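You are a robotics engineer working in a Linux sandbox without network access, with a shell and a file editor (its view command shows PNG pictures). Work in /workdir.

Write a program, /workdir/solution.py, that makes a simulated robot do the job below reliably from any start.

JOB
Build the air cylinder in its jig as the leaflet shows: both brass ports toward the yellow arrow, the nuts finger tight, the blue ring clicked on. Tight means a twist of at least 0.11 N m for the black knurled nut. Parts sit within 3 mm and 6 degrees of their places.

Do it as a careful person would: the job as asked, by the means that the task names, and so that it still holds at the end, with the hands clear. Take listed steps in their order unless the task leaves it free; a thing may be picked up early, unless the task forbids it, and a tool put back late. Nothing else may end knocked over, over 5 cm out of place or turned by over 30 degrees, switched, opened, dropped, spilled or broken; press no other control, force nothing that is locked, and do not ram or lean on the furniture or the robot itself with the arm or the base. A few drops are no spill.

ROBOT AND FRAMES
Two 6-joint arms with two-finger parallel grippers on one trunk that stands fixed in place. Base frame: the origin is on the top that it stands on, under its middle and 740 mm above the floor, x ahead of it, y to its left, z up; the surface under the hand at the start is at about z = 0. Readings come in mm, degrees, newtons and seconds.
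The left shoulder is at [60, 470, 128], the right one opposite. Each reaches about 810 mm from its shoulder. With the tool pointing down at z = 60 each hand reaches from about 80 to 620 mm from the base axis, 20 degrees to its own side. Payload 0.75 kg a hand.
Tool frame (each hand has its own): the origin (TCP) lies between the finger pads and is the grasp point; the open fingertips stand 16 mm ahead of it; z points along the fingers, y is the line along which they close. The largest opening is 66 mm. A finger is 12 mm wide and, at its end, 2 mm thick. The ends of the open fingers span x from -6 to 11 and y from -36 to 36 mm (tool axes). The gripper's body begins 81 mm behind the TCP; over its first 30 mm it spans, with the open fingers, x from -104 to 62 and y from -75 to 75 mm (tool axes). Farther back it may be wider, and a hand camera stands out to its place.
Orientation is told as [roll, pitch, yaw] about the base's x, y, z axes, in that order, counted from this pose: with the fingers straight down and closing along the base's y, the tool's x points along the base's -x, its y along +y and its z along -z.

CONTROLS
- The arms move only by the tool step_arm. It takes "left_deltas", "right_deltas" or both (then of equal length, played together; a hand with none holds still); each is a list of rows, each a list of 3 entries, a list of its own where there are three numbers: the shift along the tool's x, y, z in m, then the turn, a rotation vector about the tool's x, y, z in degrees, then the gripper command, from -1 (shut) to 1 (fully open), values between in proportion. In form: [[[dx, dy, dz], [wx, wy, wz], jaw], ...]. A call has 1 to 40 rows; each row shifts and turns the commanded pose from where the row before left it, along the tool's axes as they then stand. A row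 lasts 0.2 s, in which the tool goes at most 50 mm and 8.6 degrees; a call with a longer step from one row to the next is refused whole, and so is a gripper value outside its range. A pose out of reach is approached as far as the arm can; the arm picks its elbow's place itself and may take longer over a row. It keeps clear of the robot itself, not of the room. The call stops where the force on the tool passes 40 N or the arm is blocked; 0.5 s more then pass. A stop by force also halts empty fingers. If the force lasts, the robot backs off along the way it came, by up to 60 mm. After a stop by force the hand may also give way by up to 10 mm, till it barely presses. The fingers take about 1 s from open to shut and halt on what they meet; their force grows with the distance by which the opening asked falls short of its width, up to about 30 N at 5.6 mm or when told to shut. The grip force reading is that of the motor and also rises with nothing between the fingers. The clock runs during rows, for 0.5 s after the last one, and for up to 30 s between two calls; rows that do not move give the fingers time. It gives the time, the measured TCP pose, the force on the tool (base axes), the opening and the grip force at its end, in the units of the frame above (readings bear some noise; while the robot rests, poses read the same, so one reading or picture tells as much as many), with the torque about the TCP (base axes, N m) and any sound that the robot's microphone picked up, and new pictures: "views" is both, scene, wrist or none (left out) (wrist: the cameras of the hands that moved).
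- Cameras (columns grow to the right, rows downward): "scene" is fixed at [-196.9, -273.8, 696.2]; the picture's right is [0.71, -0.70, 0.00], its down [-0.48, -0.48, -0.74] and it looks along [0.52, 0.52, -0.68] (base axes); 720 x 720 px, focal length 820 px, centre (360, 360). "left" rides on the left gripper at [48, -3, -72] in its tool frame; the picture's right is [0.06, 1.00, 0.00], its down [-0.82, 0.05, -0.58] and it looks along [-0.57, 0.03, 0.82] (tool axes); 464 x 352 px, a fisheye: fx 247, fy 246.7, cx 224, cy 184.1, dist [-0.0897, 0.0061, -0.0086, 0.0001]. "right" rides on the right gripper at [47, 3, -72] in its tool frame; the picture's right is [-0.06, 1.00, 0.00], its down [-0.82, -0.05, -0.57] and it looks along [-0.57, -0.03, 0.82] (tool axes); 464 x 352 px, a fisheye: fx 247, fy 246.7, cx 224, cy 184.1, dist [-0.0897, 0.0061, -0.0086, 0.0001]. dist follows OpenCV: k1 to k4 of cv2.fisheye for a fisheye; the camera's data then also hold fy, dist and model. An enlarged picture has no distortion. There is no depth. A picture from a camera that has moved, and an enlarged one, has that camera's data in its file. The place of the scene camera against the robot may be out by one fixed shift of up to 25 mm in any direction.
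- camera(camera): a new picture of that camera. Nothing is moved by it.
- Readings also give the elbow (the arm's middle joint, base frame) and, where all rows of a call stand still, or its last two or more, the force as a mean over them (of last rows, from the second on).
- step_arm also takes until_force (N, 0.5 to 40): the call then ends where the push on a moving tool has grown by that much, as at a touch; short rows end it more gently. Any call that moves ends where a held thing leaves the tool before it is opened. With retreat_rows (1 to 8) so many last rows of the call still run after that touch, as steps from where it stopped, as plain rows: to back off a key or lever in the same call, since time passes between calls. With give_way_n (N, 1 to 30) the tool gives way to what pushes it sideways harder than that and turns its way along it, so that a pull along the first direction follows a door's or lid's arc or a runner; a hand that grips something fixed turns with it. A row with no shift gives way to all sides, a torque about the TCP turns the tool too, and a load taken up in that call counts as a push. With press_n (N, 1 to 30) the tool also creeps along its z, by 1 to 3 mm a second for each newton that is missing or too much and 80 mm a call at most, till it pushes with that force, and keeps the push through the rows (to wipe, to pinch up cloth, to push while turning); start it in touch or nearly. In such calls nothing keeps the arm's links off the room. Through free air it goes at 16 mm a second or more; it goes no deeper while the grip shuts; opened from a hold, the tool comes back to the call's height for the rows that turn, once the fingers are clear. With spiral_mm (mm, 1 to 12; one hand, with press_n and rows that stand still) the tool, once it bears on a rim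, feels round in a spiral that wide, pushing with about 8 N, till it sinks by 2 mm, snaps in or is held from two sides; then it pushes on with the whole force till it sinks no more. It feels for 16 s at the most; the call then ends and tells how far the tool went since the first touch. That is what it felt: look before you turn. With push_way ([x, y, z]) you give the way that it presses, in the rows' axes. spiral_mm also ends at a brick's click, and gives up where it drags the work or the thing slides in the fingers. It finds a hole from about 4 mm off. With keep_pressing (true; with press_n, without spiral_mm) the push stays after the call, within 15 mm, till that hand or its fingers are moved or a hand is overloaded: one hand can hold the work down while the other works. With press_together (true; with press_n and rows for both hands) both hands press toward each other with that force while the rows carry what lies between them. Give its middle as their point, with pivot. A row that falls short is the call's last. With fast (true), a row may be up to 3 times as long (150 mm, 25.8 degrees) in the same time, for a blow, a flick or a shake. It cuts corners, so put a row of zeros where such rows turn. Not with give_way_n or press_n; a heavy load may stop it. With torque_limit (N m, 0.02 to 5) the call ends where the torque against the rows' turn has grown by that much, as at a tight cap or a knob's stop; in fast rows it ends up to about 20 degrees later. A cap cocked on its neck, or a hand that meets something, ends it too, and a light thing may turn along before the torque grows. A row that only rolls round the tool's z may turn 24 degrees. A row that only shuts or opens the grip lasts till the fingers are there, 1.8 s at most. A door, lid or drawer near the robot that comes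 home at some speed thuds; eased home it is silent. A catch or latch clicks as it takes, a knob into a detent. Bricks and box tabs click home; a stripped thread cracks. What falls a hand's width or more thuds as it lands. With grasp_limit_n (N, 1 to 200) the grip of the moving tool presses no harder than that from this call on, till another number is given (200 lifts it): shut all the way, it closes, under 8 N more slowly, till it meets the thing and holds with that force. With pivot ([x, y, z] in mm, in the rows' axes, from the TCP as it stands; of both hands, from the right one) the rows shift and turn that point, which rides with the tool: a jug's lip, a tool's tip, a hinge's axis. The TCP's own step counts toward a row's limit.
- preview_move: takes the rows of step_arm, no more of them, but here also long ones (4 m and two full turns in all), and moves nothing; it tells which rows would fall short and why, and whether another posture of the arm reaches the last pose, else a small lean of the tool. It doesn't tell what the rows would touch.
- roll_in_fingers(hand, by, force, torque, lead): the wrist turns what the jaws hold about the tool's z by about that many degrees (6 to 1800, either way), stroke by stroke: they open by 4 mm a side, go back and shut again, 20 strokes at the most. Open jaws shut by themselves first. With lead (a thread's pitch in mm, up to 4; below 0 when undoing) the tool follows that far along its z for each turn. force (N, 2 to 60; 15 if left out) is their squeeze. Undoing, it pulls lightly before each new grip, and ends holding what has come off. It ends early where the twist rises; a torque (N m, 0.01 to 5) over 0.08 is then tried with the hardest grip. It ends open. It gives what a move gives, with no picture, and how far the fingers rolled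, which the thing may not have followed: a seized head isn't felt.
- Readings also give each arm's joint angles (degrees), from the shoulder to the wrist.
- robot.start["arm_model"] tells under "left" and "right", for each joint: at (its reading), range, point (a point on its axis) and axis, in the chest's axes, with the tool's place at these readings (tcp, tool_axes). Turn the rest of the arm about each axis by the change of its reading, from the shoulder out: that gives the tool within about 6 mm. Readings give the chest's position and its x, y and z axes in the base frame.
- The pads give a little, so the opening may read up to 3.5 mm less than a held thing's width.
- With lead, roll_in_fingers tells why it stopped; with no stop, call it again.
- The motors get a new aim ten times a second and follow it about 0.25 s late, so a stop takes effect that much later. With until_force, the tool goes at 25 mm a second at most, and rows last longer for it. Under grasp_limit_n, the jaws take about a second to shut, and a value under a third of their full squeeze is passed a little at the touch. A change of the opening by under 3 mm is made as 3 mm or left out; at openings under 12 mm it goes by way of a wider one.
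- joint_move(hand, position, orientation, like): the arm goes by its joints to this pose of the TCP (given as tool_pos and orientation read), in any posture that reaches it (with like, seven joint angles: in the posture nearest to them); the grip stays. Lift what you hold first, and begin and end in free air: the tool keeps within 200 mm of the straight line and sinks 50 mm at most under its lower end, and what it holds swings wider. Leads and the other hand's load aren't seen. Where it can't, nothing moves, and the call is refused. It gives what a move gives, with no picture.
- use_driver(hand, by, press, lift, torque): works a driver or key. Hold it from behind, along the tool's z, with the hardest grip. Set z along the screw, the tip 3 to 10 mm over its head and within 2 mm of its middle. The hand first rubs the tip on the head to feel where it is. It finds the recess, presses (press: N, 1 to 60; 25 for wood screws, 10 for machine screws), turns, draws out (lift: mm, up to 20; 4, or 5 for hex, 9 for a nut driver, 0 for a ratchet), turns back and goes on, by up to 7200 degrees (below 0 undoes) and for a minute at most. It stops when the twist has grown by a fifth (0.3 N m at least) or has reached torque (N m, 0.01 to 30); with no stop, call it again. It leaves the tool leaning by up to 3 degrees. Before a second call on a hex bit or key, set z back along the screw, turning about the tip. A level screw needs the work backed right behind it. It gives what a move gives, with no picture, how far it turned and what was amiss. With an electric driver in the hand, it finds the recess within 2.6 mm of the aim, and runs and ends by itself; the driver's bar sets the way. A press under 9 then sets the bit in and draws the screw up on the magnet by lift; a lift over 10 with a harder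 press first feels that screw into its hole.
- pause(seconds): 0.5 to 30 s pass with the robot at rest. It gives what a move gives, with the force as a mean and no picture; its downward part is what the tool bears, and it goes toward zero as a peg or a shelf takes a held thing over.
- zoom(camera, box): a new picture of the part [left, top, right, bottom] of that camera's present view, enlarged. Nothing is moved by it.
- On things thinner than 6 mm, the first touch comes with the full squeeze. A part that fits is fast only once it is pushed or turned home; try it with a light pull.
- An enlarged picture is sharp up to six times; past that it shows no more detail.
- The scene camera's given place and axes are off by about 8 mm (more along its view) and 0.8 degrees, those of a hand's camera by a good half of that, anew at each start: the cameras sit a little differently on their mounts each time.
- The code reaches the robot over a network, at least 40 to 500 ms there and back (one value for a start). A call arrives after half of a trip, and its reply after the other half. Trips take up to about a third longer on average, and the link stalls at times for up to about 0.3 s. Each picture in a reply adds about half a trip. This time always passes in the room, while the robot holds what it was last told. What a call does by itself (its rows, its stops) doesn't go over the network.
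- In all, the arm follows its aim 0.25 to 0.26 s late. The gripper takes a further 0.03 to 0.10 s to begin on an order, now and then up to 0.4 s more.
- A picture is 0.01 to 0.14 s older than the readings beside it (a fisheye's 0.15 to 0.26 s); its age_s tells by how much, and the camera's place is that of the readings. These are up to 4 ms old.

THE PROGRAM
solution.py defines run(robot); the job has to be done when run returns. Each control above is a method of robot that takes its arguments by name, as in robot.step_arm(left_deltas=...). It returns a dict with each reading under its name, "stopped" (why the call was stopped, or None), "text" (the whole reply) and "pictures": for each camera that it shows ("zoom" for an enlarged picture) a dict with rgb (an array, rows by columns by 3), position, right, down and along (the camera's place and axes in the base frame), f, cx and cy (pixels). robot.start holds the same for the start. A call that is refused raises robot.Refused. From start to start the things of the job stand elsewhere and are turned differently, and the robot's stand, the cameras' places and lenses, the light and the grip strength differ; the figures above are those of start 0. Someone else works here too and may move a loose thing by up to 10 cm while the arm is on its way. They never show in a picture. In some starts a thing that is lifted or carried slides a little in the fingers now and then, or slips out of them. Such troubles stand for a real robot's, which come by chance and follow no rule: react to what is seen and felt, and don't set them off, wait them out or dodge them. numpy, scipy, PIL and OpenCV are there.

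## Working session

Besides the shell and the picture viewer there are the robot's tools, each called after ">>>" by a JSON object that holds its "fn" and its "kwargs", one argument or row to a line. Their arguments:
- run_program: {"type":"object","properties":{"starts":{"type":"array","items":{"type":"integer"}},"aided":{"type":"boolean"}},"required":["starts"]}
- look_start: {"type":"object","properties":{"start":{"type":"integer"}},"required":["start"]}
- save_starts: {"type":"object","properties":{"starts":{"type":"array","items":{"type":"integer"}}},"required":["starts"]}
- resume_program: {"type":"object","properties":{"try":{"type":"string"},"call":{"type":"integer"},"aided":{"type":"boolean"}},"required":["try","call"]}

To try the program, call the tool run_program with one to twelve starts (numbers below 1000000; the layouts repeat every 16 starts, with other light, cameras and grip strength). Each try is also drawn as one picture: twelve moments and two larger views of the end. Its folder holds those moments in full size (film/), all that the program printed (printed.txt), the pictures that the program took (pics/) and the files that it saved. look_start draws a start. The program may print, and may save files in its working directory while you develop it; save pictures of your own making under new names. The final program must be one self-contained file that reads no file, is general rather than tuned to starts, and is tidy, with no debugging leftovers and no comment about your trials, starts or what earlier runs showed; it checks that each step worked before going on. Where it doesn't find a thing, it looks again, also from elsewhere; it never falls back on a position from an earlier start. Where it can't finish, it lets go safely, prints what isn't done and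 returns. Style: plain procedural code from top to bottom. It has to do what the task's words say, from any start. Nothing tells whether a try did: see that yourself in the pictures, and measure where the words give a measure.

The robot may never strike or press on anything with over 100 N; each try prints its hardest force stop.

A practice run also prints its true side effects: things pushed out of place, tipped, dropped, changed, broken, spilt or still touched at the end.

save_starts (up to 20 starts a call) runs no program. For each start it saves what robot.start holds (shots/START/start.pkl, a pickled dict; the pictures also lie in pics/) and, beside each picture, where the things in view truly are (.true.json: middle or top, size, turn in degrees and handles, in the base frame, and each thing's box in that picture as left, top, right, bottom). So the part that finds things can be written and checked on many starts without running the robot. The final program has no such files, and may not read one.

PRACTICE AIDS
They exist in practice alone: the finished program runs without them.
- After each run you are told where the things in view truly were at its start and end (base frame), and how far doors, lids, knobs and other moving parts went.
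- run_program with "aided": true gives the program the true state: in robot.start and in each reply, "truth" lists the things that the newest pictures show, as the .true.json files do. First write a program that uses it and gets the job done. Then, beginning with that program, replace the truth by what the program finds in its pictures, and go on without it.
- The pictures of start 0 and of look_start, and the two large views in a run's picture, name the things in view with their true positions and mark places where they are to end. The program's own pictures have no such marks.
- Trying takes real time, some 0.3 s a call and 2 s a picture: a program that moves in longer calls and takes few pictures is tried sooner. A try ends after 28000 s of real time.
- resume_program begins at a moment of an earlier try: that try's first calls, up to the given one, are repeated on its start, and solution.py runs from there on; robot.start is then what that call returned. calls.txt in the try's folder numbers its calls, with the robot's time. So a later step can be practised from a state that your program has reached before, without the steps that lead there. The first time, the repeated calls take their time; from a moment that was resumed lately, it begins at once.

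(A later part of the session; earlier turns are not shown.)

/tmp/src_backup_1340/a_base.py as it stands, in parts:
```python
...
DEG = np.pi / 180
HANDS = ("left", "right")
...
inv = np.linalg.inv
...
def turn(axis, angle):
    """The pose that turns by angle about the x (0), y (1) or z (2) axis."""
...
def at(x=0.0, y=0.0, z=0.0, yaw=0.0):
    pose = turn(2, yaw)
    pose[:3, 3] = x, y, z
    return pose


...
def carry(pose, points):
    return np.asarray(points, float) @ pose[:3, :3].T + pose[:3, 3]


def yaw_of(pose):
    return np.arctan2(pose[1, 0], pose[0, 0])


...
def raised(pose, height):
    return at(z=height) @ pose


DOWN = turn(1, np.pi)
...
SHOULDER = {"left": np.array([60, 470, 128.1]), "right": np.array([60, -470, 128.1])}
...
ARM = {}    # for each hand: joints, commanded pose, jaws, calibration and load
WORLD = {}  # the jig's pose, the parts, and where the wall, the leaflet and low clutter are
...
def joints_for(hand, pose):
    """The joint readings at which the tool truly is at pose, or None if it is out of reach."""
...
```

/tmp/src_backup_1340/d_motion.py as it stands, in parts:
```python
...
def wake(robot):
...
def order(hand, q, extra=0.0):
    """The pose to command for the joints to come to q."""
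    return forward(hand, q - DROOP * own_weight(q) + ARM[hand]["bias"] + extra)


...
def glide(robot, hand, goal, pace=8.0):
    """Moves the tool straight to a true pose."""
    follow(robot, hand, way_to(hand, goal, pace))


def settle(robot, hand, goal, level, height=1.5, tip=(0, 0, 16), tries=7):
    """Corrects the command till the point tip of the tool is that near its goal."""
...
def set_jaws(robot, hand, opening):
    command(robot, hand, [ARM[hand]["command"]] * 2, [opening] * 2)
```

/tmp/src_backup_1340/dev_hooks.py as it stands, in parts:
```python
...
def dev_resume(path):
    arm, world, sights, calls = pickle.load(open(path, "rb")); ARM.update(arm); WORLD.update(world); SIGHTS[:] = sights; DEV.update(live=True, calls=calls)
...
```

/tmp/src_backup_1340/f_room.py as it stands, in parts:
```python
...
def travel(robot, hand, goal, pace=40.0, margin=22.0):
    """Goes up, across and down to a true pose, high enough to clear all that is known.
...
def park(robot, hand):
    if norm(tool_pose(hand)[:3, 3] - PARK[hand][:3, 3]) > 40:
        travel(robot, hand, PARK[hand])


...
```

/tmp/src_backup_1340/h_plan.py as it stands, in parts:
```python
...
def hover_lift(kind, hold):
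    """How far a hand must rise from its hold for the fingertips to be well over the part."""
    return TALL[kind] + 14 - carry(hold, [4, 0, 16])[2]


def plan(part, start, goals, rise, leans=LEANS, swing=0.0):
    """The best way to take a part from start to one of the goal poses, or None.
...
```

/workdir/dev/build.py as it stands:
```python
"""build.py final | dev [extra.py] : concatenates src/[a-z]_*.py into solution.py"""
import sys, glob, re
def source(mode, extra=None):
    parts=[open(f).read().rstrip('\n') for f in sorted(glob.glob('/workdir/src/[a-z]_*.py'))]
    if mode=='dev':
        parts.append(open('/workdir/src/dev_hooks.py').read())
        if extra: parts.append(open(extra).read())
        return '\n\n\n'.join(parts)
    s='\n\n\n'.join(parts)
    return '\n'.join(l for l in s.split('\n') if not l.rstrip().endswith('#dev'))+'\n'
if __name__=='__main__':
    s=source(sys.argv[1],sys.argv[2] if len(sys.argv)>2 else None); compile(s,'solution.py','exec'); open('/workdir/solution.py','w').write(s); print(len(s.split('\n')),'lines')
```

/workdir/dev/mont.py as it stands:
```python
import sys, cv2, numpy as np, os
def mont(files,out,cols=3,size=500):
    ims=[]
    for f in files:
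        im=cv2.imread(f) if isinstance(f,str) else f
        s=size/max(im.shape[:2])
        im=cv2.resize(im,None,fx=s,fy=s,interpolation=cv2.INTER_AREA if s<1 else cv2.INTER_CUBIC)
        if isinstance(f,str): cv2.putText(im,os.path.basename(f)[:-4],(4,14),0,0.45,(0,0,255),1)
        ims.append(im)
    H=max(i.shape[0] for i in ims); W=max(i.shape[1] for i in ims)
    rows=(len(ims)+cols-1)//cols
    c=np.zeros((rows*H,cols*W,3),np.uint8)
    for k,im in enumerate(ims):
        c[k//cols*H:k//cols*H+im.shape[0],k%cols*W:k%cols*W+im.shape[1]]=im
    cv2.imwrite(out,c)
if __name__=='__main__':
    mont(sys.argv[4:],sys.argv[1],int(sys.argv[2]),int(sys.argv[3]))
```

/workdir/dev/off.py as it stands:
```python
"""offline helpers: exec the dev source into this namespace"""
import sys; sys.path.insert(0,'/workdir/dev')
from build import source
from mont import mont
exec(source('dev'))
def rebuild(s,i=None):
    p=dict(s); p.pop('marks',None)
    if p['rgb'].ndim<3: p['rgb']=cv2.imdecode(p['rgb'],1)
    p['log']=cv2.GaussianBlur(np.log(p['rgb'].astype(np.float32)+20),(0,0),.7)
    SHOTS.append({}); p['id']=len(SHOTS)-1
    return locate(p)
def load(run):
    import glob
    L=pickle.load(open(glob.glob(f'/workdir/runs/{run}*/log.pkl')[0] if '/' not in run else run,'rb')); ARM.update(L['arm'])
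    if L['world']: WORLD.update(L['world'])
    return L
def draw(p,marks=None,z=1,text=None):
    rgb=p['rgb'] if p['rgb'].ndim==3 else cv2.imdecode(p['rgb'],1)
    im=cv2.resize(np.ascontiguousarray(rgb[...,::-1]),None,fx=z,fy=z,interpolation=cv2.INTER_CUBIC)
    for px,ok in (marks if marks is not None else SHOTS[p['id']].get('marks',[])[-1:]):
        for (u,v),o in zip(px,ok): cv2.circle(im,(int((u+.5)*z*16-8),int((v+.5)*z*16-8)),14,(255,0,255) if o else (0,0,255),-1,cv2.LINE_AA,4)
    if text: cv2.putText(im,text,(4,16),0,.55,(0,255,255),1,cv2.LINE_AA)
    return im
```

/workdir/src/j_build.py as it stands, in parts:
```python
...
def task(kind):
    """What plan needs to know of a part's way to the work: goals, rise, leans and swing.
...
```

```bash
cd /workdir && sed -n 451,564p runs/028_start25/log.txt | cut -c1-220
```

```text
[1610] plan ring left lean 0 yaw -90
[1613]    travel left [111.  63.  46.] top 211.0 room 33.8 routes 12
[1625]    sight ring 135 0.03 [ 9.8 -7.8 -2.3] [-0. -0. -0.]
[1625] TROUBLE pick ring | the ring is not where it was | call 634
[1625]    TRUTH [('cap', 252, 35, 70, -92, 0), ('barrel', 253, 36, 66, 153, 0), ('piston', 253, 36, 101, -62, 0), ('cap', 252, 36, 109, -92, 0), ('nut', 276, 56, 130, -99, 0), ('nut', 232, 58, 130, 7, 0), ('nut', 275, 12
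[1633]    travel left [170.  -9. 250.] top 149.0 room 28.6 routes 4
[1639]    travel left [170. 121. 250.] top 252.0 room 69.2 routes 1
[1643]    hunt ring [33. 69.] merit 0.54 share [0.88 0.89]
[1643] found [('ring', 31, 69, True)] lost []
[1643] plan ring left lean 30 yaw -90
[1649]    travel left [32. 69. 46.] top 137.0 room 0.6 routes 18
[1652]    sight ring 142 1.0 [0.1 0.9 0.5] [ 0.  0. -0.]
[1660]    settle left 6 [ 4.09  6.45 -5.46] 2.12
[1661]    sight ring 143 0.97 [-0.4 -0.1  0.5] [0. 0. 0.]
[1668]    settle left 6 [-0.28  3.46 -2.22] 2.48
[1670] picked ring gap 24.9 in hand [-4.1  0.  -0.1] grip 33.4
[1670]    travel left [255.  34. 196.] top 108.0 room -7.4 routes 18
[1672]    in hand ring 144 0.0 0.0 [ 0.  0. -0.] [-0. -0. -0.] gap 24.9
[1672] TROUBLE insert ring | the ring cannot be made out in the fingers | call 669
[1672]    TRUTH [('cap', 252, 35, 70, -92, 0), ('barrel', 253, 36, 66, 153, 0), ('piston', 253, 36, 101, -62, 0), ('cap', 252, 36, 109, -92, 0), ('nut', 276, 56, 130, -99, 0), ('nut', 232, 58, 130, 7, 0), ('nut', 275, 12
[1676]    travel left [109. -57.  43.] top 49.0 room -13.4 routes 72
[1681]    in hand ring 145 0.99 0.99 [ 0.74 -0.04 -0.22] [-0.2  1.1  0. ] gap 24.6
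[1683]    call left {} F [3.7, 2.7, 1.3] gap 24.9 [-53.2 125.2  19.9] left joints allow a turn about the tool's z of: [280.0, -70.0] | stops so far: 1, the hardest at 40 N | stopped in row 5 (left hand): the force on the
[1683] TROUBLE set down ring | the left hand was stopped in row 5 (left hand): the force on the tool passed its limit at 40 N (the readings are from after the stop); the commanded pose is now the measured one | call 675
[1683]    TRUTH [('cap', 252, 35, 70, -92, 0), ('barrel', 253, 36, 66, 153, 0), ('piston', 253, 36, 101, -62, 0), ('cap', 252, 36, 109, -92, 0), ('nut', 276, 56, 130, -99, 0), ('nut', 232, 58, 130, 7, 0), ('nut', 275, 12
[1686]    travel left [109.  62.  43.] top 55.0 room 18.0 routes 54
[1695]    in hand ring 146 0.96 0.96 [ 0.08  0.04 -0.03] [-0.3  1.2  0. ] gap 24.9
[1695] TROUBLE set down ring | the left hand cannot reach that far | call 680
[1695]    TRUTH [('cap', 252, 35, 70, -92, 0), ('barrel', 253, 36, 66, 153, 0), ('piston', 253, 36, 101, -62, 0), ('cap', 252, 36, 109, -92, 0), ('nut', 276, 56, 130, -99, 0), ('nut', 232, 58, 130, 7, 0), ('nut', 275, 12
[1699]    travel left [109.  33.  43.] top 73.0 room 10.7 routes 18
[1703]    in hand ring 147 0.96 0.96 [-0.06  0.01  0.09] [-0.1 -0.   0. ] gap 24.9
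[1703] TROUBLE set down ring | the left hand cannot reach that far | call 685
[1703]    TRUTH [('cap', 252, 35, 70, -92, 0), ('barrel', 253, 36, 66, 153, 0), ('piston', 253, 36, 101, -62, 0), ('cap', 252, 36, 109, -92, 0), ('nut', 276, 56, 130, -99, 0), ('nut', 232, 58, 130, 7, 0), ('nut', 275, 12
[1707]    travel left [109. -57.  43.] top 58.0 room -9.6 routes 18
[1708]    in hand ring 148 0.98 0.98 [-0.03  0.02  0.04] [-0.1 -0.   0. ] gap 24.9
[1715] plan ring right lean 30 yaw 90
[1715]    travel left [280. 430. 240.] top 166.0 room 23.9 routes 4
[1728]    travel right [88. -7. 46.] top 148.0 room 12.8 routes 18
[1733]    sight ring 149 0.99 [-2.5 -7.8  0.2] [-0.1  0.1 -0. ]
[1736]    settle right 1 [-0.58 -0.56 -0.04] 0.23
[1739]    sight ring 150 1.0 [ 0.5  0.4 -0.3] [-0.1  0.1 -0. ]
[1748]    settle right 4 [ 1.03  0.32 -0.89] 0.05
[1749] picked ring gap 24.9 in hand [-1.3  0.  -0.3] grip 33.1
[1752]    travel right [255.  31. 197.] top 208.0 room 13.7 routes 18
[1761]    in hand ring 151 0.96 0.96 [-0.1  -0.03  0.37] [-0.1 -0.2 -0. ] gap 24.9
[1761]    work 151 0.7 0.68 [ 0.05  1.42 -1.11] [ 0.3 -0.2 -1.5]
[1761]   held ring 168.0 [ 0.23 -2.6   0.02] [-0.3  0.6  1.3] Fz -0.6
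[1764]    in hand ring 152 0.99 0.99 [-0.   -0.02  0.06] [-0.1  0.1  0. ] gap 24.9
[1764]    work 152 0.65 0.66 [-0.27 -0.62 -0.21] [ 0.3 -0.2  0. ]
[1764]   held ring 156.0 [0.73 0.35 0.82] [-0.5  0.3 -0.1] Fz -0.1
[1768]    in hand ring 153 0.96 0.96 [ 0.19  0.03 -0.21] [ 0.   0.5 -0. ] gap 24.9
[1768]    work 153 0.68 0.68 [ 0.03 -0.19  0.26] [ 0.2 -0.2 -0. ]
[1768]   held ring 136.0 [-0.97 -0.76 -1.75] [-1.   0.6 -0.2] Fz -1.5
[1773]    settle right 2 [-0.11  0.65  1.4 ] 0.53
[1776]    press 6 F [0.3, 1.8, 2.0] [ 0.17 -4.59 -9.1 ]
[1779]    press 6 F [1.0, 3.7, 8.3] [ 0.1  -0.94  0.27]
[1779]    in hand ring 154 0.93 0.46 [-0.01  0.    0.05] [-0.1 -0.1 -0. ] gap 24.9
[1779]    work 154 0.69 0.69 [-0.12 -0.18  0.1 ] [0.1 0.  0.3]
[1779]   held ring 116.0 [ 0.21 -0.75  1.63] [-0.5 -0.9  0.6] Fz 8.3
[1786]    work 155 0.65 0.65 [ 0.    0.2  -0.28] [-0.1 -0.1 -0. ]
[1786]   fitted ring 155 0.8 [-0.07  0.03  3.56] [-0.  0.  0.] (253, 36, 131, 35, 0) (252, 36, 109, -92, 0)
[1788]    travel right [255.  36. 186.] top 201.0 room 10.5 routes 126
[1801]    work 156 0.68 0.68 [-0.11  0.73 -0.99] [ 0.3 -0.1 -1.4]
[1801]   fitted ring 156 0.9 [-0.06  0.21  3.86] [-0. -0.  0.] (253, 36, 131, 35, 0) (252, 36, 109, -92, 0)
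[1801] TROUBLE click | the ring is not in its place | call 725
[1801]    TRUTH [('cap', 251, 35, 70, -91, 0), ('barrel', 253, 36, 66, 153, 0), ('piston', 253, 36, 101, -62, 0), ('cap', 252, 36, 109, -92, 0), ('nut', 276, 56, 130, -98, 0), ('nut', 232, 58, 130, 7, 0), ('nut', 274, 12
[1809] plan ring left lean 0 yaw -90
[1809]    travel right [ 260. -400.  240.] top 219.0 room 25.6 routes 1
[1818]    travel left [255.  35. 174.] top 230.0 room 26.7 routes 3
[1828]    sight ring 157 0.88 [ 0.2 -1.6 -0.1] [ 0.1 -0.   0. ]
[1844]    settle left 6 [-1.73 -0.12 14.51] 1.98
[1848]    sight ring 158 0.46 [-3.4 -2.3 -1.9] [ 0.  0. -0.]
[1849]    call left {} F [-1.1, 1.5, -0.6] gap 37.8 [270.8  37.6 181.7] left joints allow a turn about the tool's z of: [330.0, -10.0] | stops so far: 2, the hardest at 45 N | stopped in row 2 (left hand): the force on t
[1849] TROUBLE pick ring | the left hand was stopped in row 2 (left hand): the force on the tool passed its limit at 45 N (the readings are from after the stop); the commanded pose is now the measured one | call 744
[1849]    TRUTH [('cap', 251, 35, 70, -90, 0), ('barrel', 253, 36, 66, 154, 0), ('piston', 253, 36, 101, -63, 0), ('cap', 251, 36, 109, -90, 0), ('nut', 275, 57, 130, -97, 0), ('nut', 231, 57, 130, 9, 0), ('nut', 275, 13
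[1856] plan ring left lean 0 yaw -90
[1860]    travel left [252.  26. 172.] top 202.0 room 24.0 routes 3
[1868]    sight ring 159 0.95 [2.9 3.9 1.4] [-0.  0.  0.]
[1875]    settle left 3 [-1.12  0.98 -0.64] 0.38
[1878]    sight ring 160 0.99 [1.1 0.8 0.6] [ 0. -0.  0.]
[1883]    settle left 2 [0.79 0.26 0.47] 0.14
[1884] picked ring gap 24.9 in hand [-0.3  0.   0.5] grip 33.2
[1887]    travel left [255.  29. 196.] top 201.0 room 21.9 routes 4
[1891]    in hand ring 161 0.97 0.97 [0.18 0.15 0.29] [-0.2 -0.3 -0. ] gap 24.9
[1891]    work 161 0.76 0.76 [ 0.51  0.91 -0.7 ] [-0.2 -0.1  0.5]
[1891]   held ring 168.0 [ 0.05  0.89 -1.8 ] [ 0.4  0.2 -0.5] Fz -1.5
[1894]    in hand ring 162 0.97 0.98 [-0.03  0.02  0.03] [-0.  -0.1  0. ] gap 24.9
[1894]    work 162 0.76 0.76 [0.08 0.01 0.14] [-0.1 -0.   0.1]
[1894]   held ring 156.0 [ 0.25  0.43 -1.69] [ 0.3  0.1 -0.1] Fz 0.6
[1899]    in hand ring 163 0.98 0.98 [ 0.09  0.01 -0.03] [0.  0.5 0. ] gap 24.9
[1899]    work 163 0.79 0.79 [-0.26 -0.03  0.16] [-0.   0.  -0.1]
[1899]   held ring 136.0 [ 0.81  1.   -2.  ] [0.7 0.1 0.1] Fz -0.7
[1902]    settle left 1 [ 0.43 -0.25 -1.  ] 0.2
[1905]    press 6 F [-0.1, 1.6, 0.6] [-0.45  0.95 -7.99]
[1908]    press 6 F [0.6, -0.6, 12.8] [0.49 0.04 0.16]
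[1908]    in hand ring 164 0.95 0.95 [-0.02 -0.04  0.13] [ 0.1  0.  -0. ] gap 24.9
[1908]    work 164 0.78 0.78 [ 0.11 -0.01  0.1 ] [ 0.  0. -0.]
[1908]   held ring 116.0 [0.34 0.03 1.43] [-0.2  0.3  0.5] Fz 12.8
[1914]    work 165 0.74 0.74 [-0.06  0.12 -0.02] [ 0. -0. -0.]
[1914]   fitted ring 165 0.92 [0.04 0.25 1.21] [-0.1  0.   0. ] (253, 36, 131, 39, 0) (252, 36, 109, -90, 0)
[1916]    travel left [255.  27. 186.] top 201.0 room 23.7 routes 2
[1919]    work 166 0.74 0.74 [ 0.33  0.63 -0.16] [-0.2 -0.1  0.4]
[1919]   fitted ring 166 0.87 [0.   0.24 0.78] [-0.  0.  0.] (253, 36, 131, 39, 0) (252, 36, 109, -90, 0)
[1919]    settle left 0 [ 0.55 -1.51 -1.14] 0.42
[1923]    work 167 0.76 0.76 [ 0.2   0.09 -0.14] [-0.1  0.1  0.1]
[1923]   fitted ring 167 0.86 [0.03 0.23 1.65] [-0.1 -0.   0. ] (253, 36, 131, 39, 0) (252, 36, 109, -90, 0)
[1923]    settle left 0 [-0.06  0.24 -0.55] 0.3
[1928]    press 5 F [0.1, 0.3, 9.8] [ 0.77 -1.35  1.45]
[1931]    press 19 F [1.8, -0.8, 22.2] [ 1.   -1.51  0.21]
[1934]    press 5 F [0.3, 1.4, 6.0] [ 0.73 -1.39  0.28]
[1934]   ring 1.17 0.28
[1937]    work 168 0.8 0.8 [-0.13 -0.05  0.11] [-0. -0. -0.]
[1937]   fitted ring 168 0.91 [0.15 0.17 1.11] [-0.1  0.  -0. ] (253, 36, 130, 39, 0) (252, 36, 109, -90, 0)
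[1941] SNAP fasten8 call 787
```

```bash
cd /workdir && ls runs/028_start25 | head -30; sed -n 645,676p runs/028_start25/calls.txt | cut -c1-260; grep -n "TROUBLE\|call " runs/028_start22/log.txt | cut -c1-420 | head -8
```

```text
calls.txt
film
film.png
log.pkl
log.txt
pics
printed.txt
snap_clear_jig4.pkl
snap_clear_jig5.pkl
snap_clear_jig6.pkl
snap_clear_jig7.pkl
snap_clear_jig8.pkl
snap_fasten4.pkl
snap_fasten5.pkl
snap_fasten6.pkl
snap_fasten7.pkl
snap_fasten8.pkl
snap_fit_part0.pkl
snap_fit_part1.pkl
snap_fit_part2.pkl
snap_fit_part3.pkl
snap_fit_part4.pkl
snap_fit_part5.pkl
snap_fit_part6.pkl
snap_fit_part7.pkl
snap_survey.pkl
solution.py
645 1643.7 s zoom
646 1643.8 s zoom
647 1649.2 s step_arm
648 1652.3 s step_arm
649 1652.4 s zoom
650 1653.6 s step_arm
651 1654.6 s step_arm
652 1655.6 s step_arm
653 1656.6 s step_arm
654 1657.6 s step_arm
655 1658.6 s step_arm
656 1659.6 s step_arm
657 1661.0 s step_arm
658 1661.1 s zoom
659 1662.3 s step_arm
660 1663.3 s step_arm
661 1664.3 s step_arm
662 1665.3 s step_arm
663 1666.3 s step_arm
664 1667.3 s step_arm
665 1668.3 s step_arm
666 1669.5 s step_arm
667 1670.5 s step_arm
668 1672.4 s step_arm
669 1672.5 s zoom
670 1672.8 s camera
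671 1675.0 s pause
672 1676.1 s step_arm
673 1680.8 s step_arm
674 1680.8 s zoom
675 1682.7 s step_arm
676 1682.8 s camera
64:[128] SNAP survey call 64
65:[128] SNAP clear_jig4 call 64
66:[128] SNAP clear_jig5 call 64
67:[128] SNAP clear_jig6 call 64
68:[128] SNAP clear_jig7 call 64
69:[128] SNAP clear_jig8 call 64
92:[228] SNAP fit_part0 call 92
119:[305] SNAP fit_part1 call 123
```

```bash
cd /workdir && grep -n "TROUBLE" runs/028_start35/log.txt | cut -c1-200 | head; grep -n -B12 -A22 "left the fingers" runs/028_start35/log.txt | cut -c1-330 | head -70
```

```text
178:[443] TROUBLE insert front cap | the left hand was stopped in row 14 (left hand): the held thing left the tool; the commanded pose is now the measured one | call 173
249:[726] TROUBLE run down | the nut is not in its place | call 260
272:[787] TROUBLE search nut | the nut is nowhere to be seen | call 299
295:[854] TROUBLE search nut | the nut is nowhere to be seen | call 338
318:[922] TROUBLE search nut | the nut is nowhere to be seen | call 377
406:[1293] TROUBLE insert nut | a nut does not find its rod | call 534
477:[1612] TROUBLE insert nut | a nut does not find its rod | call 660
544:[1950] TROUBLE insert nut | a nut does not find its rod | call 794
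621:[2280] TROUBLE insert nut | a nut does not find its rod | call 926
```

```bash
cd /workdir && sed -n 168,215p runs/028_start35/log.txt | cut -c1-520; echo; grep -n "TROUBLE" runs/028_start22/log.txt | cut -c1-330 | head -8; grep -m1 -B8 "blocked" runs/028_start22/log.txt | cut -c1-600
```

```text
[412] SNAP fit_part2 call 162
[412] plan front cap left lean 0 yaw 180
[415]    travel left [320.  89.  67.] top 202.0 room 24.9 routes 10
[421]    sight front cap 69 0.93 [-0.4  0.1  0.3] [ 0.2  0.1 -0.1]
[424]    settle left 1 [0.29 0.08 2.26] 0.21
[428]    sight front cap 70 0.95 [0.  0.2 0.3] [-0.2 -0.2  0.1]
[433]    settle left 2 [-0.69 -0.05 -0.34] 0.23
[435] picked front cap gap 57.5 in hand [-0.4  0.  -0.3] grip 31.8
[438]    travel left [194.  37. 203.] top 209.0 room 28.4 routes 12
[443]    call left {} F [-2.0, 0.8, -1.8] gap 12.8 [317.2  90.2 200. ] left joints allow a turn about the tool's z of: [180.0, -170.0] | heard: thud | stopped in row 14 (left hand): the held thing left the tool; the commanded pose is now the measured one
[443] TROUBLE insert front cap | the left hand was stopped in row 14 (left hand): the held thing left the tool; the commanded pose is now the measured one | call 173
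[443]    TRUTH [('cap', 202, 35, 70, -90, 0), ('barrel', 203, 36, 66, -158, 0), ('piston', 203, 36, 101, 99, 0), ('cap', 320, 90, 16, 68, 0), ('nut', 248, -60, 8, -88, 0), ('nut', 108, 15, 8, -84, 0), ('nut', 368, 274, 8, -26, 0), ('nut', 174, 145, 8, -128, 0), ('ring', 226, 190, 5, 2, 0)]
[451]    travel left [295.  60. 244.] top 230.0 room 84.3 routes 1
[455]    travel left [316. 153. 250.] top 251.0 room 86.9 routes 1
[460]    hunt front cap [312.  93.] merit 0.63 share [0.98 0.99]
[460]    hunt front cap [318. 108.] merit 0.21 share [0.26 0.28]
[460]    hunt front cap [306.  78.] merit 0.14 share [0.26 0.25]
[460]    port front cap [ 0 10  0  0]
[460] found [('front cap', 311, 92, True)] lost []
[460] plan front cap left lean 0 yaw 180
[470]    travel left [314.  92.  67.] top 163.0 room 34.0 routes 2
[476]    sight front cap 77 0.93 [-0.4 -0.2  0.4] [ 0.  -0.2 -0. ]
[481]    settle left 2 [ 0.36  0.89 -0.75] 0.34
[485]    sight front cap 78 0.95 [ 0.1 -0.8  0. ] [-0.1 -0.4  0. ]
[488]    settle left 1 [ 0.66 -0.55  1.08] 0.2
[489] picked front cap gap 57.5 in hand [0.8 0.  1.1] grip 31.8
[493]    travel left [193.  36. 204.] top 212.0 room 29.5 routes 12
[505]    in hand front cap 79 0.9 0.9 [0.15 0.01 0.08] [ 0.2 -0.5  0.1] gap 57.5
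[505]    work 79 0.82 0.81 [0.61 0.19 0.2 ] [ 0.  -0.  -0.2]
[505]   held front cap 168.0 [ 1.4   0.08 -1.63] [ 0.2 -0.1  0.3] Fz -1.5
[509]    in hand front cap 80 0.91 0.91 [-0.01  0.   -0.  ] [ 0. -0. -0.] gap 57.5
[509]    work 80 0.88 0.85 [ 0.23 -0.22  0.09] [ 0.   0.1 -0. ]
[509]   held front cap 156.0 [ 1.64  0.28 -2.55] [ 0.3 -0.5  0.4] Fz -4.0
[515]    settle left 2 [-0.85 -0.18 -0.5 ] 0.22
[519]    in hand front cap 81 0.88 0.88 [ 0.01 -0.   -0.03] [0.1 0.  0. ] gap 57.5
[519]    work 81 0.89 0.87 [ 0.14  0.27 -0.18] [ 0.  0. -0.]
[519]   held front cap 119.0 [-0.41  0.52  1.92] [-0.1 -0.1 -0.3] Fz -2.3
[523]    press 6 F [0.3, -2.3, -0.4] [ 0.19  1.82 -6.13]
[528]    press 6 F [-0.4, -2.4, 4.9] [ 0.38  0.89 -1.08]
[528]    in hand front cap 82 0.93 0.93 [ 0.02 -0.01  0.01] [-0.1  0.  -0.1] gap 57.5
[528]    work 82 0.76 0.76 [0.21 0.27 0.52] [-0.3 -0.  -0. ]
[528]   held front cap 83.0 [ 0.2   0.63 -0.11] [ 0.3 -0.1  0.1] Fz 4.9
[535]    work 83 0.83 0.82 [-0.14 -0.7  -0.13] [ 0.2 -0.   0.1]
[535]   fitted front cap 83 0.94 [ 0.32  0.7  -0.48] [ 0.2 -0.8  0.1] (202, 36, 109, -90, 0) 
[535] SNAP fit_part3 call 211
[535] plan nut left lean 0 yaw -45
[539]    travel left [166. 144.  51.] top 201.0 room 23.9 routes 11
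[545]    sight nut 84 0.9 [1.  0.9 0.1] [-0.  0.  0.]

253:[850] TROUBLE check nut | the nut is not in its place | call 310
274:[902] TROUBLE search nut | the nut is nowhere to be seen | call 349
298:[977] TROUBLE pick nut | the left hand was stopped in row 18 (left hand): the arm was blocked (upper arm on something outside); the commanded pose is now the measured one | call 390
303:[988] TROUBLE pick nut | the left hand was stopped in row 4 (left hand): the arm was blocked (upper arm on something outside); the commanded pose is now the measured one | call 396
308:[998] TROUBLE pick nut | the left hand was stopped in row 4 (left hand): the arm was blocked (upper arm on something outside); the commanded pose is now the measured one | call 402
313:[1009] TROUBLE pick nut | the left hand was stopped in row 4 (left hand): the arm was blocked (upper arm on something outside); the commanded pose is now the measured one | call 408
318:[1020] TROUBLE pick nut | the left hand was stopped in row 4 (left hand): the arm was blocked (upper arm on something outside); the commanded pose is now the measured one | call 414
323:[1030] TROUBLE pick nut | the left hand was stopped in row 4 (left hand): the arm was blocked (upper arm on something outside); the commanded pose is now the measured one | call 420
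[962]    hunt nut [279. 294.] merit 0.35 share [0. 0.]
[962]    hunt nut [156. 357.] merit 0.26 share [0.47 0.56]
[962]    hunt nut [234. 294.] merit 0.24 share [0. 0.]
[962]    hunt nut [372. 270.] merit 0.23 share [0. 0.]
[962]    hunt nut [ 327. -276.] merit 0.2 share [0. 0.]
[962] found [('nut', 150, 352, True)] lost []
[962] plan nut left lean 0 yaw -136
[973]    travel left [156. 352.  51.] top 144.0 room 27.8 routes 7
[977]    call left {} F [-1.8, 1.7, -0.6] gap 27.4 [168.7 355.6 140.1] left joints allow a turn about the tool's z of: [210.0, -130.0] | the left upper arm leant on something, up to 35 N | hardest press of base, trunk or arm so far: 34 N | stops so far: 1 | stopped in row 18 (left hand): the arm was blocked (upper arm on something outside); the commanded pose is now the measured one
```

```bash
cd /workdir && export OMP_NUM_THREADS=1 && cat > dev/t_w.py <<'E'
exec(open('/workdir/dev/off.py').read())
L=load('/workdir/runs/028_start22/log.pkl')
print(WORLD['jig'][:3,3], WORLD['wall'], yaw_of(WORLD['jig'])/DEG)
for z in (140,100,51,15):
  for x,y in ((168.7,355.6),(156,352)):
    WORLD['wall']=1e4
    q=joints_for('left',at(x,y,z,-136*DEG)@DOWN)
    if q is None: print(z,None); continue
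    e=at(*SHOULDER['left'],q[0])@turn(1,q[1])
    print(z,(q/DEG).round(1), 'upper end',carry(e,[0,0,300]).round(), 'elbow',carry(e,[59.55,0,300]).round())
E
python3 dev/t_w.py; sed -n 290,300p runs/028_start22/log.txt | cut -c1-200; python3 dev/mont.py dev/out.png 2 700 runs/028_start22/film/$(ls runs/028_start22/film | sed -n 2p) runs/028_start22/film/$(ls runs/028_start22/film | tail -1); ls runs/028_start22/film
```

```text
[252.72711902  27.8837529    0.        ] 623.7225538862313 -0.7552431261557108
140 [-48.2 -38.4 140.5   5.6  77.8  89.6] upper end [-64. 609. 363.] elbow [-33. 574. 400.]
140 [-52.7 -39.7 141.2   5.6  78.4  85.2] upper end [-56. 622. 359.] elbow [-28. 586. 397.]
100 [-48.4 -35.5 146.9   5.6  68.5  89.6] upper end [-56. 600. 372.] elbow [-23. 564. 407.]
100 [-52.9 -36.9 147.6   5.6  69.1  85.1] upper end [-49. 614. 368.] elbow [-20. 576. 404.]
51 [-48.6 -29.  153.6   5.5  55.3  89.6] upper end [-36. 579. 391.] elbow [ -2. 540. 419.]
51 [-53.1 -30.4 154.5   5.5  55.8  85.1] upper end [-31. 591. 387.] elbow [ -0. 550. 417.]
15 [-48.8 -21.6 157.6   5.4  43.9  89.6] upper end [-13. 553. 407.] elbow [ 24. 511. 429.]
15 [-53.2 -22.9 158.5   5.3  44.2  85.2] upper end [-10. 563. 404.] elbow [ 23. 520. 428.]
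[962]    hunt nut [156. 357.] merit 0.26 share [0.47 0.56]
[962]    hunt nut [234. 294.] merit 0.24 share [0. 0.]
[962]    hunt nut [372. 270.] merit 0.23 share [0. 0.]
[962]    hunt nut [ 327. -276.] merit 0.2 share [0. 0.]
[962] found [('nut', 150, 352, True)] lost []
[962] plan nut left lean 0 yaw -136
[973]    travel left [156. 352.  51.] top 144.0 room 27.8 routes 7
[977]    call left {} F [-1.8, 1.7, -0.6] gap 27.4 [168.7 355.6 140.1] left joints allow a turn about the tool's z of: [210.0, -130.0] | the left upper arm leant on something, up to 35 N | hardest pre
[977] TROUBLE pick nut | the left hand was stopped in row 18 (left hand): the arm was blocked (upper arm on something outside); the commanded pose is now the measured one | call 390
[977]    TRUTH [('cap', 251, 35, 70, -89, 0), ('barrel', 253, 35, 66, -118, 0), ('piston', 252, 35, 101, -165, 0), ('cap', 251, 35, 109, -89, 0), ('nut', 275, 13, 136, -106, 0), ('nut', 143, 356, 8, 2
[985] plan nut left lean 0 yaw -136
00_0s.png
01_38s.png
02_85s.png
03_130s.png
04_222s.png
05_356s.png
06_502s.png
07_772s.png
08_897s.png
09_977s.png
10_1020s.png
11_1044s.png
```

```bash
cd /workdir && python3 dev/mont.py dev/out.png 2 700 runs/028_start22/film/09_977s.png start0/pics/000_scene.png; grep -rl "leant on\|blocked" runs/*/log.txt runs/*/printed.txt 2>/dev/null | head -20
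```

```text
runs/009_start3/log.txt
runs/010_start3/log.txt
runs/023_start3/log.txt
runs/023_start8/log.txt
runs/028_start22/log.txt
runs/005_start3/printed.txt
runs/009_start3/printed.txt
runs/010_start3/printed.txt
runs/023_start3/printed.txt
runs/023_start8/printed.txt
runs/028_start22/printed.txt
```

View /workdir/dev/out.png

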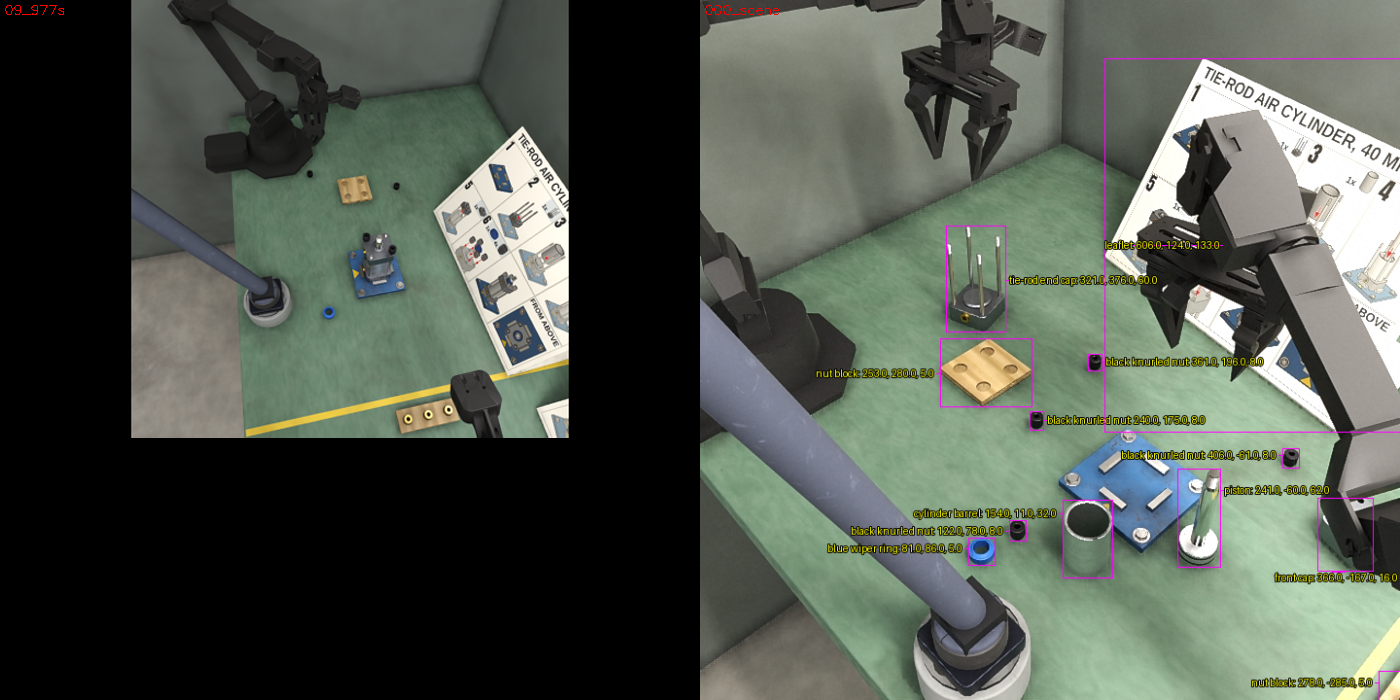

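```bash
cd /workdir
cat > dev/x_mast.py <<'E'
def run(robot):
    wake(robot); WORLD["wall"] = 600
    plain = robot.step_arm
    class R:
        start = robot.start
        def step_arm(self, **k):
            r = plain(**k)
            extra = [l for l in r["text"].split("\n") if not l.startswith(("left_", "right_", "chest", "time", "left joints"))]
            print(len(k.get("left_deltas", k.get("right_deltas"))), r["left_tool_pos"], ARM["left"]["command"][:3, 3].round(), r["stopped"], extra, [x for x in r if not x.startswith(("left", "right"))])
            return r
    rr = R()
    park(rr, "right")
    pose = lambda x, y, z: at(x, y, z, -90 * DEG) @ turn(1, -30 * DEG) @ DOWN
    glide(rr, "left", pose(100, 160, 200), 30)
    for p in ((60, 110, 180), (45, 90, 180), (32, 69, 180), (32, 69, 180), (20, 50, 180), (20, 50, 180), (100, 160, 200), (100, 160, 200)):
        try: glide(rr, "left", pose(*p), 15)
        except Trouble as t: print(t)
    print(robot.preview_move(left_deltas=[[[0, 0, 0], [0, 0, 0], 1]])["text"])
    far = inv(ARM["left"]["command"]) @ order("left", joints_for("left", pose(20, 50, 180)))
    r = robot.preview_move(left_deltas=[[(far[:3, 3] / 1000).tolist(), [0, 0, 0], 1]]); print(r["text"], r.keys())
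E
python3 dev/build.py dev dev/x_mast.py
```

```text
1930 lines
```

>>> {"fn": "run_program", "kwargs": {
  "starts": [25],
  "aided": true
}}

```text
start 25: the program crashed; ended at 6 s after 1 calls; force stops 0; side effects: none; picture: runs/029_start25/film.png
truly, at the start (base frame, mm): tie-rod end cap middle [343.0, 59.0, 60.0], turned -5.0 degrees; cylinder barrel middle [415.0, -19.0, 32.0], turned 106.0 degrees; piston middle [347.0, 227.0, 62.0], turned -24.0 degrees; front cap middle [224.0, -91.0, 16.0], turned 104.0 degrees; black knurled nut middle [248.0, 140.0, 8.0], turned 124.0 degrees; black knurled nut middle [349.0, 343.0, 8.0], turned 41.0 degrees; black knurled nut middle [205.0, 206.0, 8.0], turned -65.0 degrees; black knurled nut middle [289.0, 354.0, 8.0], turned 18.0 degrees; blue wiper ring middle [184.0, 9.0, 5.0], turned 31.0 degrees; nut block middle [253.0, 280.0, 5.0], turned -90.0 degrees; leaflet middle [601.0, -37.0, 133.0], turned -97.0 degrees; brass knurled nut middle [278.0, -285.0, 14.0], turned 90.0 degrees; brass knurled nut middle [318.0, -285.0, 14.0], turned 90.0 degrees; brass knurled nut middle [238.0, -285.0, 14.0], turned 90.0 degrees; nut block middle [278.0, -285.0, 5.0], turned -90.0 degrees; studded hub middle [257.0, -383.0, 25.0], turned -76.0 degrees
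truly, at the end (base frame, mm): tie-rod end cap middle [343.0, 59.0, 60.0], turned -5.0 degrees; cylinder barrel middle [415.0, -19.0, 32.0], turned 106.0 degrees; piston middle [347.0, 227.0, 62.0], turned -24.0 degrees; front cap middle [224.0, -91.0, 16.0], turned 104.0 degrees; black knurled nut middle [248.0, 140.0, 8.0], turned 124.0 degrees; black knurled nut middle [349.0, 343.0, 8.0], turned 41.0 degrees; black knurled nut middle [205.0, 206.0, 8.0], turned -65.0 degrees; black knurled nut middle [289.0, 354.0, 8.0], turned 18.0 degrees; blue wiper ring middle [184.0, 9.0, 5.0], turned 31.0 degrees; studded hub middle [257.0, -383.0, 25.0], turned -76.0 degrees; brass knurled nut middle [278.0, -285.0, 14.0], turned 90.0 degrees; brass knurled nut middle [238.0, -285.0, 14.0], turned 90.0 degrees; brass knurled nut middle [318.0, -285.0, 14.0], turned 90.0 degrees; bushed flex ring middle [368.0, -395.0, 7.0], turned -65.0 degrees; nut block middle [278.0, -285.0, 5.0], turned -90.0 degrees; nut block middle [253.0, 280.0, 5.0], turned -90.0 degrees
26 [355.9, 396.1, 283.9] [356. 396. 291.] None ["right joints allow a turn about the tool's z of: [240.0, -100.0]"] ['stopped', 'text', 'time', 'chest position', 'chest axes', 'truth', 'pictures']
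Traceback (most recent call last):
  File "solution.py", line 1923, in run
    glide(rr, "left", pose(100, 160, 200), 30)
    ~~~~~^^^^^^^^^^^^^^^^^^^^^^^^^^^^^^^^^^^^^
  File "solution.py", line 674, in glide
    follow(robot, hand, way_to(hand, goal, pace))
                        ~~~~~~^^^^^^^^^^^^^^^^^^
  File "solution.py", line 646, in way_to
    raise Trouble(f"the {hand} hand cannot reach that far")
<run_path>.Trouble: the left hand cannot reach that far
```

```bash
cd /workdir && sed -i 's/turn(1, -30 \* DEG)/turn(1, -15 * DEG)/; s/pose(100, 160, 200)/pose(130, 120, 150)/; s/(100, 160, 200)/(130, 120, 150)/g; s/, 180)/, 150)/g' dev/x_mast.py && python3 dev/build.py dev dev/x_mast.py
```

```text
1930 lines
```

>>> {"fn": "run_program", "kwargs": {
  "starts": [25],
  "aided": true
}}

```text
start 25: the program ran to its end; ended at 33 s after 12 calls; force stops 0; side effects: none; picture: runs/030_start25/film.png
truly, at the start (base frame, mm): tie-rod end cap middle [343.0, 59.0, 60.0], turned -5.0 degrees; cylinder barrel middle [415.0, -19.0, 32.0], turned 106.0 degrees; piston middle [347.0, 227.0, 62.0], turned -24.0 degrees; front cap middle [224.0, -91.0, 16.0], turned 104.0 degrees; black knurled nut middle [248.0, 140.0, 8.0], turned 124.0 degrees; black knurled nut middle [349.0, 343.0, 8.0], turned 41.0 degrees; black knurled nut middle [205.0, 206.0, 8.0], turned -65.0 degrees; black knurled nut middle [289.0, 354.0, 8.0], turned 18.0 degrees; blue wiper ring middle [184.0, 9.0, 5.0], turned 31.0 degrees; nut block middle [253.0, 280.0, 5.0], turned -90.0 degrees; leaflet middle [601.0, -37.0, 133.0], turned -97.0 degrees; brass knurled nut middle [278.0, -285.0, 14.0], turned 90.0 degrees; brass knurled nut middle [318.0, -285.0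, 14.0], turned 90.0 degrees; brass knurled nut middle [238.0, -285.0, 14.0], turned 90.0 degrees; nut block middle [278.0, -285.0, 5.0], turned -90.0 degrees; studded hub middle [257.0, -383.0, 25.0], turned -76.0 degrees
truly, at the end (base frame, mm): tie-rod end cap middle [343.0, 59.0, 60.0], turned -5.0 degrees; cylinder barrel middle [415.0, -19.0, 32.0], turned 106.0 degrees; piston middle [347.0, 227.0, 62.0], turned -24.0 degrees; front cap middle [224.0, -91.0, 16.0], turned 104.0 degrees; black knurled nut middle [248.0, 140.0, 8.0], turned 124.0 degrees; black knurled nut middle [349.0, 343.0, 8.0], turned 41.0 degrees; black knurled nut middle [205.0, 206.0, 8.0], turned -65.0 degrees; black knurled nut middle [289.0, 354.0, 8.0], turned 18.0 degrees; blue wiper ring middle [184.0, 9.0, 5.0], turned 31.0 degrees; studded hub middle [257.0, -383.0, 25.0], turned -76.0 degrees; nut block middle [253.0, 280.0, 5.0], turned -90.0 degrees; brass knurled nut middle [278.0, -285.0, 14.0], turned 90.0 degrees; brass knurled nut middle [238.0, -285.0, 14.0], turned 90.0 degrees; brass knurled nut middle [318.0, -285.0, 14.0], turned 90.0 degrees; bushed flex ring middle [368.0, -395.0, 7.0], turned -65.0 degrees; nut block middle [278.0, -285.0, 5.0], turned -90.0 degrees
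26 [355.9, 396.1, 283.9] [356. 396. 291.] None ["right joints allow a turn about the tool's z of: [240.0, -100.0]"] ['stopped', 'text', 'time', 'chest position', 'chest axes', 'truth', 'pictures']
21 [129.2, 120.0, 151.2] [131. 118. 159.] None [] ['stopped', 'text', 'time', 'chest position', 'chest axes', 'truth', 'pictures']
13 [60.2, 110.5, 150.3] [ 60. 107. 159.] None [] ['stopped', 'text', 'time', 'chest position', 'chest axes', 'truth', 'pictures']
10 [44.0, 92.5, 149.3] [ 45.  87. 159.] None [] ['stopped', 'text', 'time', 'chest position', 'chest axes', 'truth', 'pictures']
10 [32.5, 69.4, 151.3] [ 32.  67. 160.] None [] ['stopped', 'text', 'time', 'chest position', 'chest axes', 'truth', 'pictures']
9 [31.1, 71.1, 150.4] [ 32.  67. 160.] None [] ['stopped', 'text', 'time', 'chest position', 'chest axes', 'truth', 'pictures']
10 [20.2, 53.0, 148.5] [ 20.  48. 161.] None [] ['stopped', 'text', 'time', 'chest position', 'chest axes', 'truth', 'pictures']
9 [19.0, 50.9, 152.6] [ 20.  48. 161.] None [] ['stopped', 'text', 'time', 'chest position', 'chest axes', 'truth', 'pictures']
17 [129.2, 121.0, 151.4] [131. 118. 159.] None [] ['stopped', 'text', 'time', 'chest position', 'chest axes', 'truth', 'pictures']
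9 [130.1, 120.7, 151.4] [131. 118. 159.] None [] ['stopped', 'text', 'time', 'chest position', 'chest axes', 'truth', 'pictures']
every row is in reach
every row is in reach dict_keys(['stopped', 'text', 'every row is in reach', 'truth', 'pictures'])
```

```bash
cd /workdir && cat > dev/x_mast.py <<'E'
def run(robot):
    wake(robot); keep = {h: dict(ARM[h]) for h in HANDS}
    dev_resume("/workdir/runs/028_start25/snap_fasten7.pkl")
    for h in HANDS: ARM[h] = dict(keep[h], flaws=ARM[h]["flaws"])
    plain = robot.step_arm
    class R:
        start = robot.start
        def step_arm(self, **k):
            r = plain(**k)
            extra = [l for l in r["text"].split("\n") if not l.startswith(("left_", "right_", "chest", "time", "left joints"))]
            print(len(k.get("left_deltas", k.get("right_deltas"))), r["time"], r["left_tool_pos"], ARM["left"]["command"][:3, 3].round(), r["stopped"], extra)
            return r
    rr = R()
    ring = WORLD["parts"][8]; ring["pose"] = at(31, 69)
    hand, hold, ring["pose"], goal = plan(ring, ring["pose"], *task("ring"))
    print(hand, hold.round(2), ring["pose"].round(2))
    park(rr, "right")
    set_jaws(rr, hand, 38)
    try:
        travel(rr, hand, raised(ring["pose"] @ hold, hover_lift("ring", hold) + 5))
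        settle(rr, hand, raised(ring["pose"] @ hold, hover_lift("ring", hold)), 1.5, 3, tries=3)
        glide(rr, hand, raised(ring["pose"] @ hold, 3))
        glide(rr, hand, raised(ring["pose"] @ hold, 30))
        glide(rr, hand, raised(ring["pose"] @ hold, 130))
    except Trouble as t: print(t)
E
python3 dev/build.py dev dev/x_mast.py
```

```text
1935 lines
```

>>> {"fn": "run_program", "kwargs": {
  "starts": [25],
  "aided": true
}}

```text
start 25: the program ran to its end; ended at 30 s after 7 calls; force stops 0; side effects: none; picture: runs/031_start25/film.png
truly, at the start (base frame, mm): tie-rod end cap middle [343.0, 59.0, 60.0], turned -5.0 degrees; cylinder barrel middle [415.0, -19.0, 32.0], turned 106.0 degrees; piston middle [347.0, 227.0, 62.0], turned -24.0 degrees; front cap middle [224.0, -91.0, 16.0], turned 104.0 degrees; black knurled nut middle [248.0, 140.0, 8.0], turned 124.0 degrees; black knurled nut middle [349.0, 343.0, 8.0], turned 41.0 degrees; black knurled nut middle [205.0, 206.0, 8.0], turned -65.0 degrees; black knurled nut middle [289.0, 354.0, 8.0], turned 18.0 degrees; blue wiper ring middle [184.0, 9.0, 5.0], turned 31.0 degrees; nut block middle [253.0, 280.0, 5.0], turned -90.0 degrees; leaflet middle [601.0, -37.0, 133.0], turned -97.0 degrees; brass knurled nut middle [278.0, -285.0, 14.0], turned 90.0 degrees; brass knurled nut middle [318.0, -285.0, 14.0], turned 90.0 degrees; brass knurled nut middle [238.0, -285.0, 14.0], turned 90.0 degrees; nut block middle [278.0, -285.0, 5.0], turned -90.0 degrees; studded hub middle [257.0, -383.0, 25.0], turned -76.0 degrees
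truly, at the end (base frame, mm): tie-rod end cap middle [343.0, 59.0, 60.0], turned -5.0 degrees; cylinder barrel middle [415.0, -19.0, 32.0], turned 106.0 degrees; piston middle [347.0, 227.0, 62.0], turned -24.0 degrees; front cap middle [224.0, -91.0, 16.0], turned 104.0 degrees; black knurled nut middle [248.0, 140.0, 8.0], turned 124.0 degrees; black knurled nut middle [349.0, 343.0, 8.0], turned 41.0 degrees; black knurled nut middle [205.0, 206.0, 8.0], turned -65.0 degrees; black knurled nut middle [289.0, 354.0, 8.0], turned 18.0 degrees; blue wiper ring middle [184.0, 9.0, 5.0], turned 31.0 degrees; studded hub middle [257.0, -383.0, 25.0], turned -76.0 degrees; brass knurled nut middle [278.0, -285.0, 14.0], turned 90.0 degrees; brass knurled nut middle [238.0, -285.0, 14.0], turned 90.0 degrees; brass knurled nut middle [318.0, -285.0, 14.0], turned 90.0 degrees; bushed flex ring middle [368.0, -395.0, 7.0], turned -65.0 degrees; nut block middle [278.0, -285.0, 5.0], turned -90.0 degrees; nut block middle [253.0, 280.0, 5.0], turned -90.0 degrees
left [[-0.87  0.    0.5  -2.33]
 [ 0.    1.    0.    0.  ]
 [-0.5   0.   -0.87 20.36]
 [ 0.    0.    0.    1.  ]] [[-0.5   0.87  0.   31.  ]
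 [-0.87 -0.5   0.   69.  ]
 [ 0.    0.    1.    0.  ]
 [ 0.    0.    0.    1.  ]]
26 8.3 [355.8, 396.1, 283.8] [356. 396. 291.] None ["right joints allow a turn about the tool's z of: [240.0, -100.0]"]
2 9.7 [355.8, 396.0, 283.9] [356. 396. 291.] None []
29 17.4 [26.8, 74.5, 41.7] [27. 69. 51.] None []
8 19.6 [25.9, 72.8, 40.5] [27. 69. 47.] None []
11 22.4 [26.9, 74.2, 20.6] [27. 69. 30.] None []
12 25.4 [26.1, 73.8, 47.3] [28. 69. 57.] None []
21 30.2 [29.4, 73.7, 147.0] [ 30.  71. 157.] None []
```

```bash
cd /workdir && cat > dev/x_mast.py <<'E'
def run(robot):
    wake(robot); WORLD["wall"] = 600
    def go(rows):
        r = robot.step_arm(left_deltas=rows)
        extra = [l for l in r["text"].split("\n") if not l.startswith(("left_", "right_", "chest", "time", "left joints"))]
        print(len(rows), r["time"], r["left_tool_pos"], r["left_orientation"], r["stopped"], extra)
    park(robot, "right")
    glide(robot, "left", at(330, 120, 230, -90 * DEG) @ DOWN, 30)
    print(ARM["left"]["command"].round(2))
    go([[[-.03, 0, 0], [0, 0, 0], 1]] * 12)
    go([[[0, 0, 0], [0, 0, 0], 1]] * 2)
    go([[[.03, 0, 0], [0, 0, 0], 1]] * 4)
    go([[[0, 0, 0], [0, 0, 20], 1]] * 14)
    go([[[0, 0, 0], [0, 0, 0], 1]] * 2)
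    go([[[0, 0, 0], [0, 0, -20], 1]] * 3)
E
python3 dev/build.py dev dev/x_mast.py
```

```text
1925 lines
```

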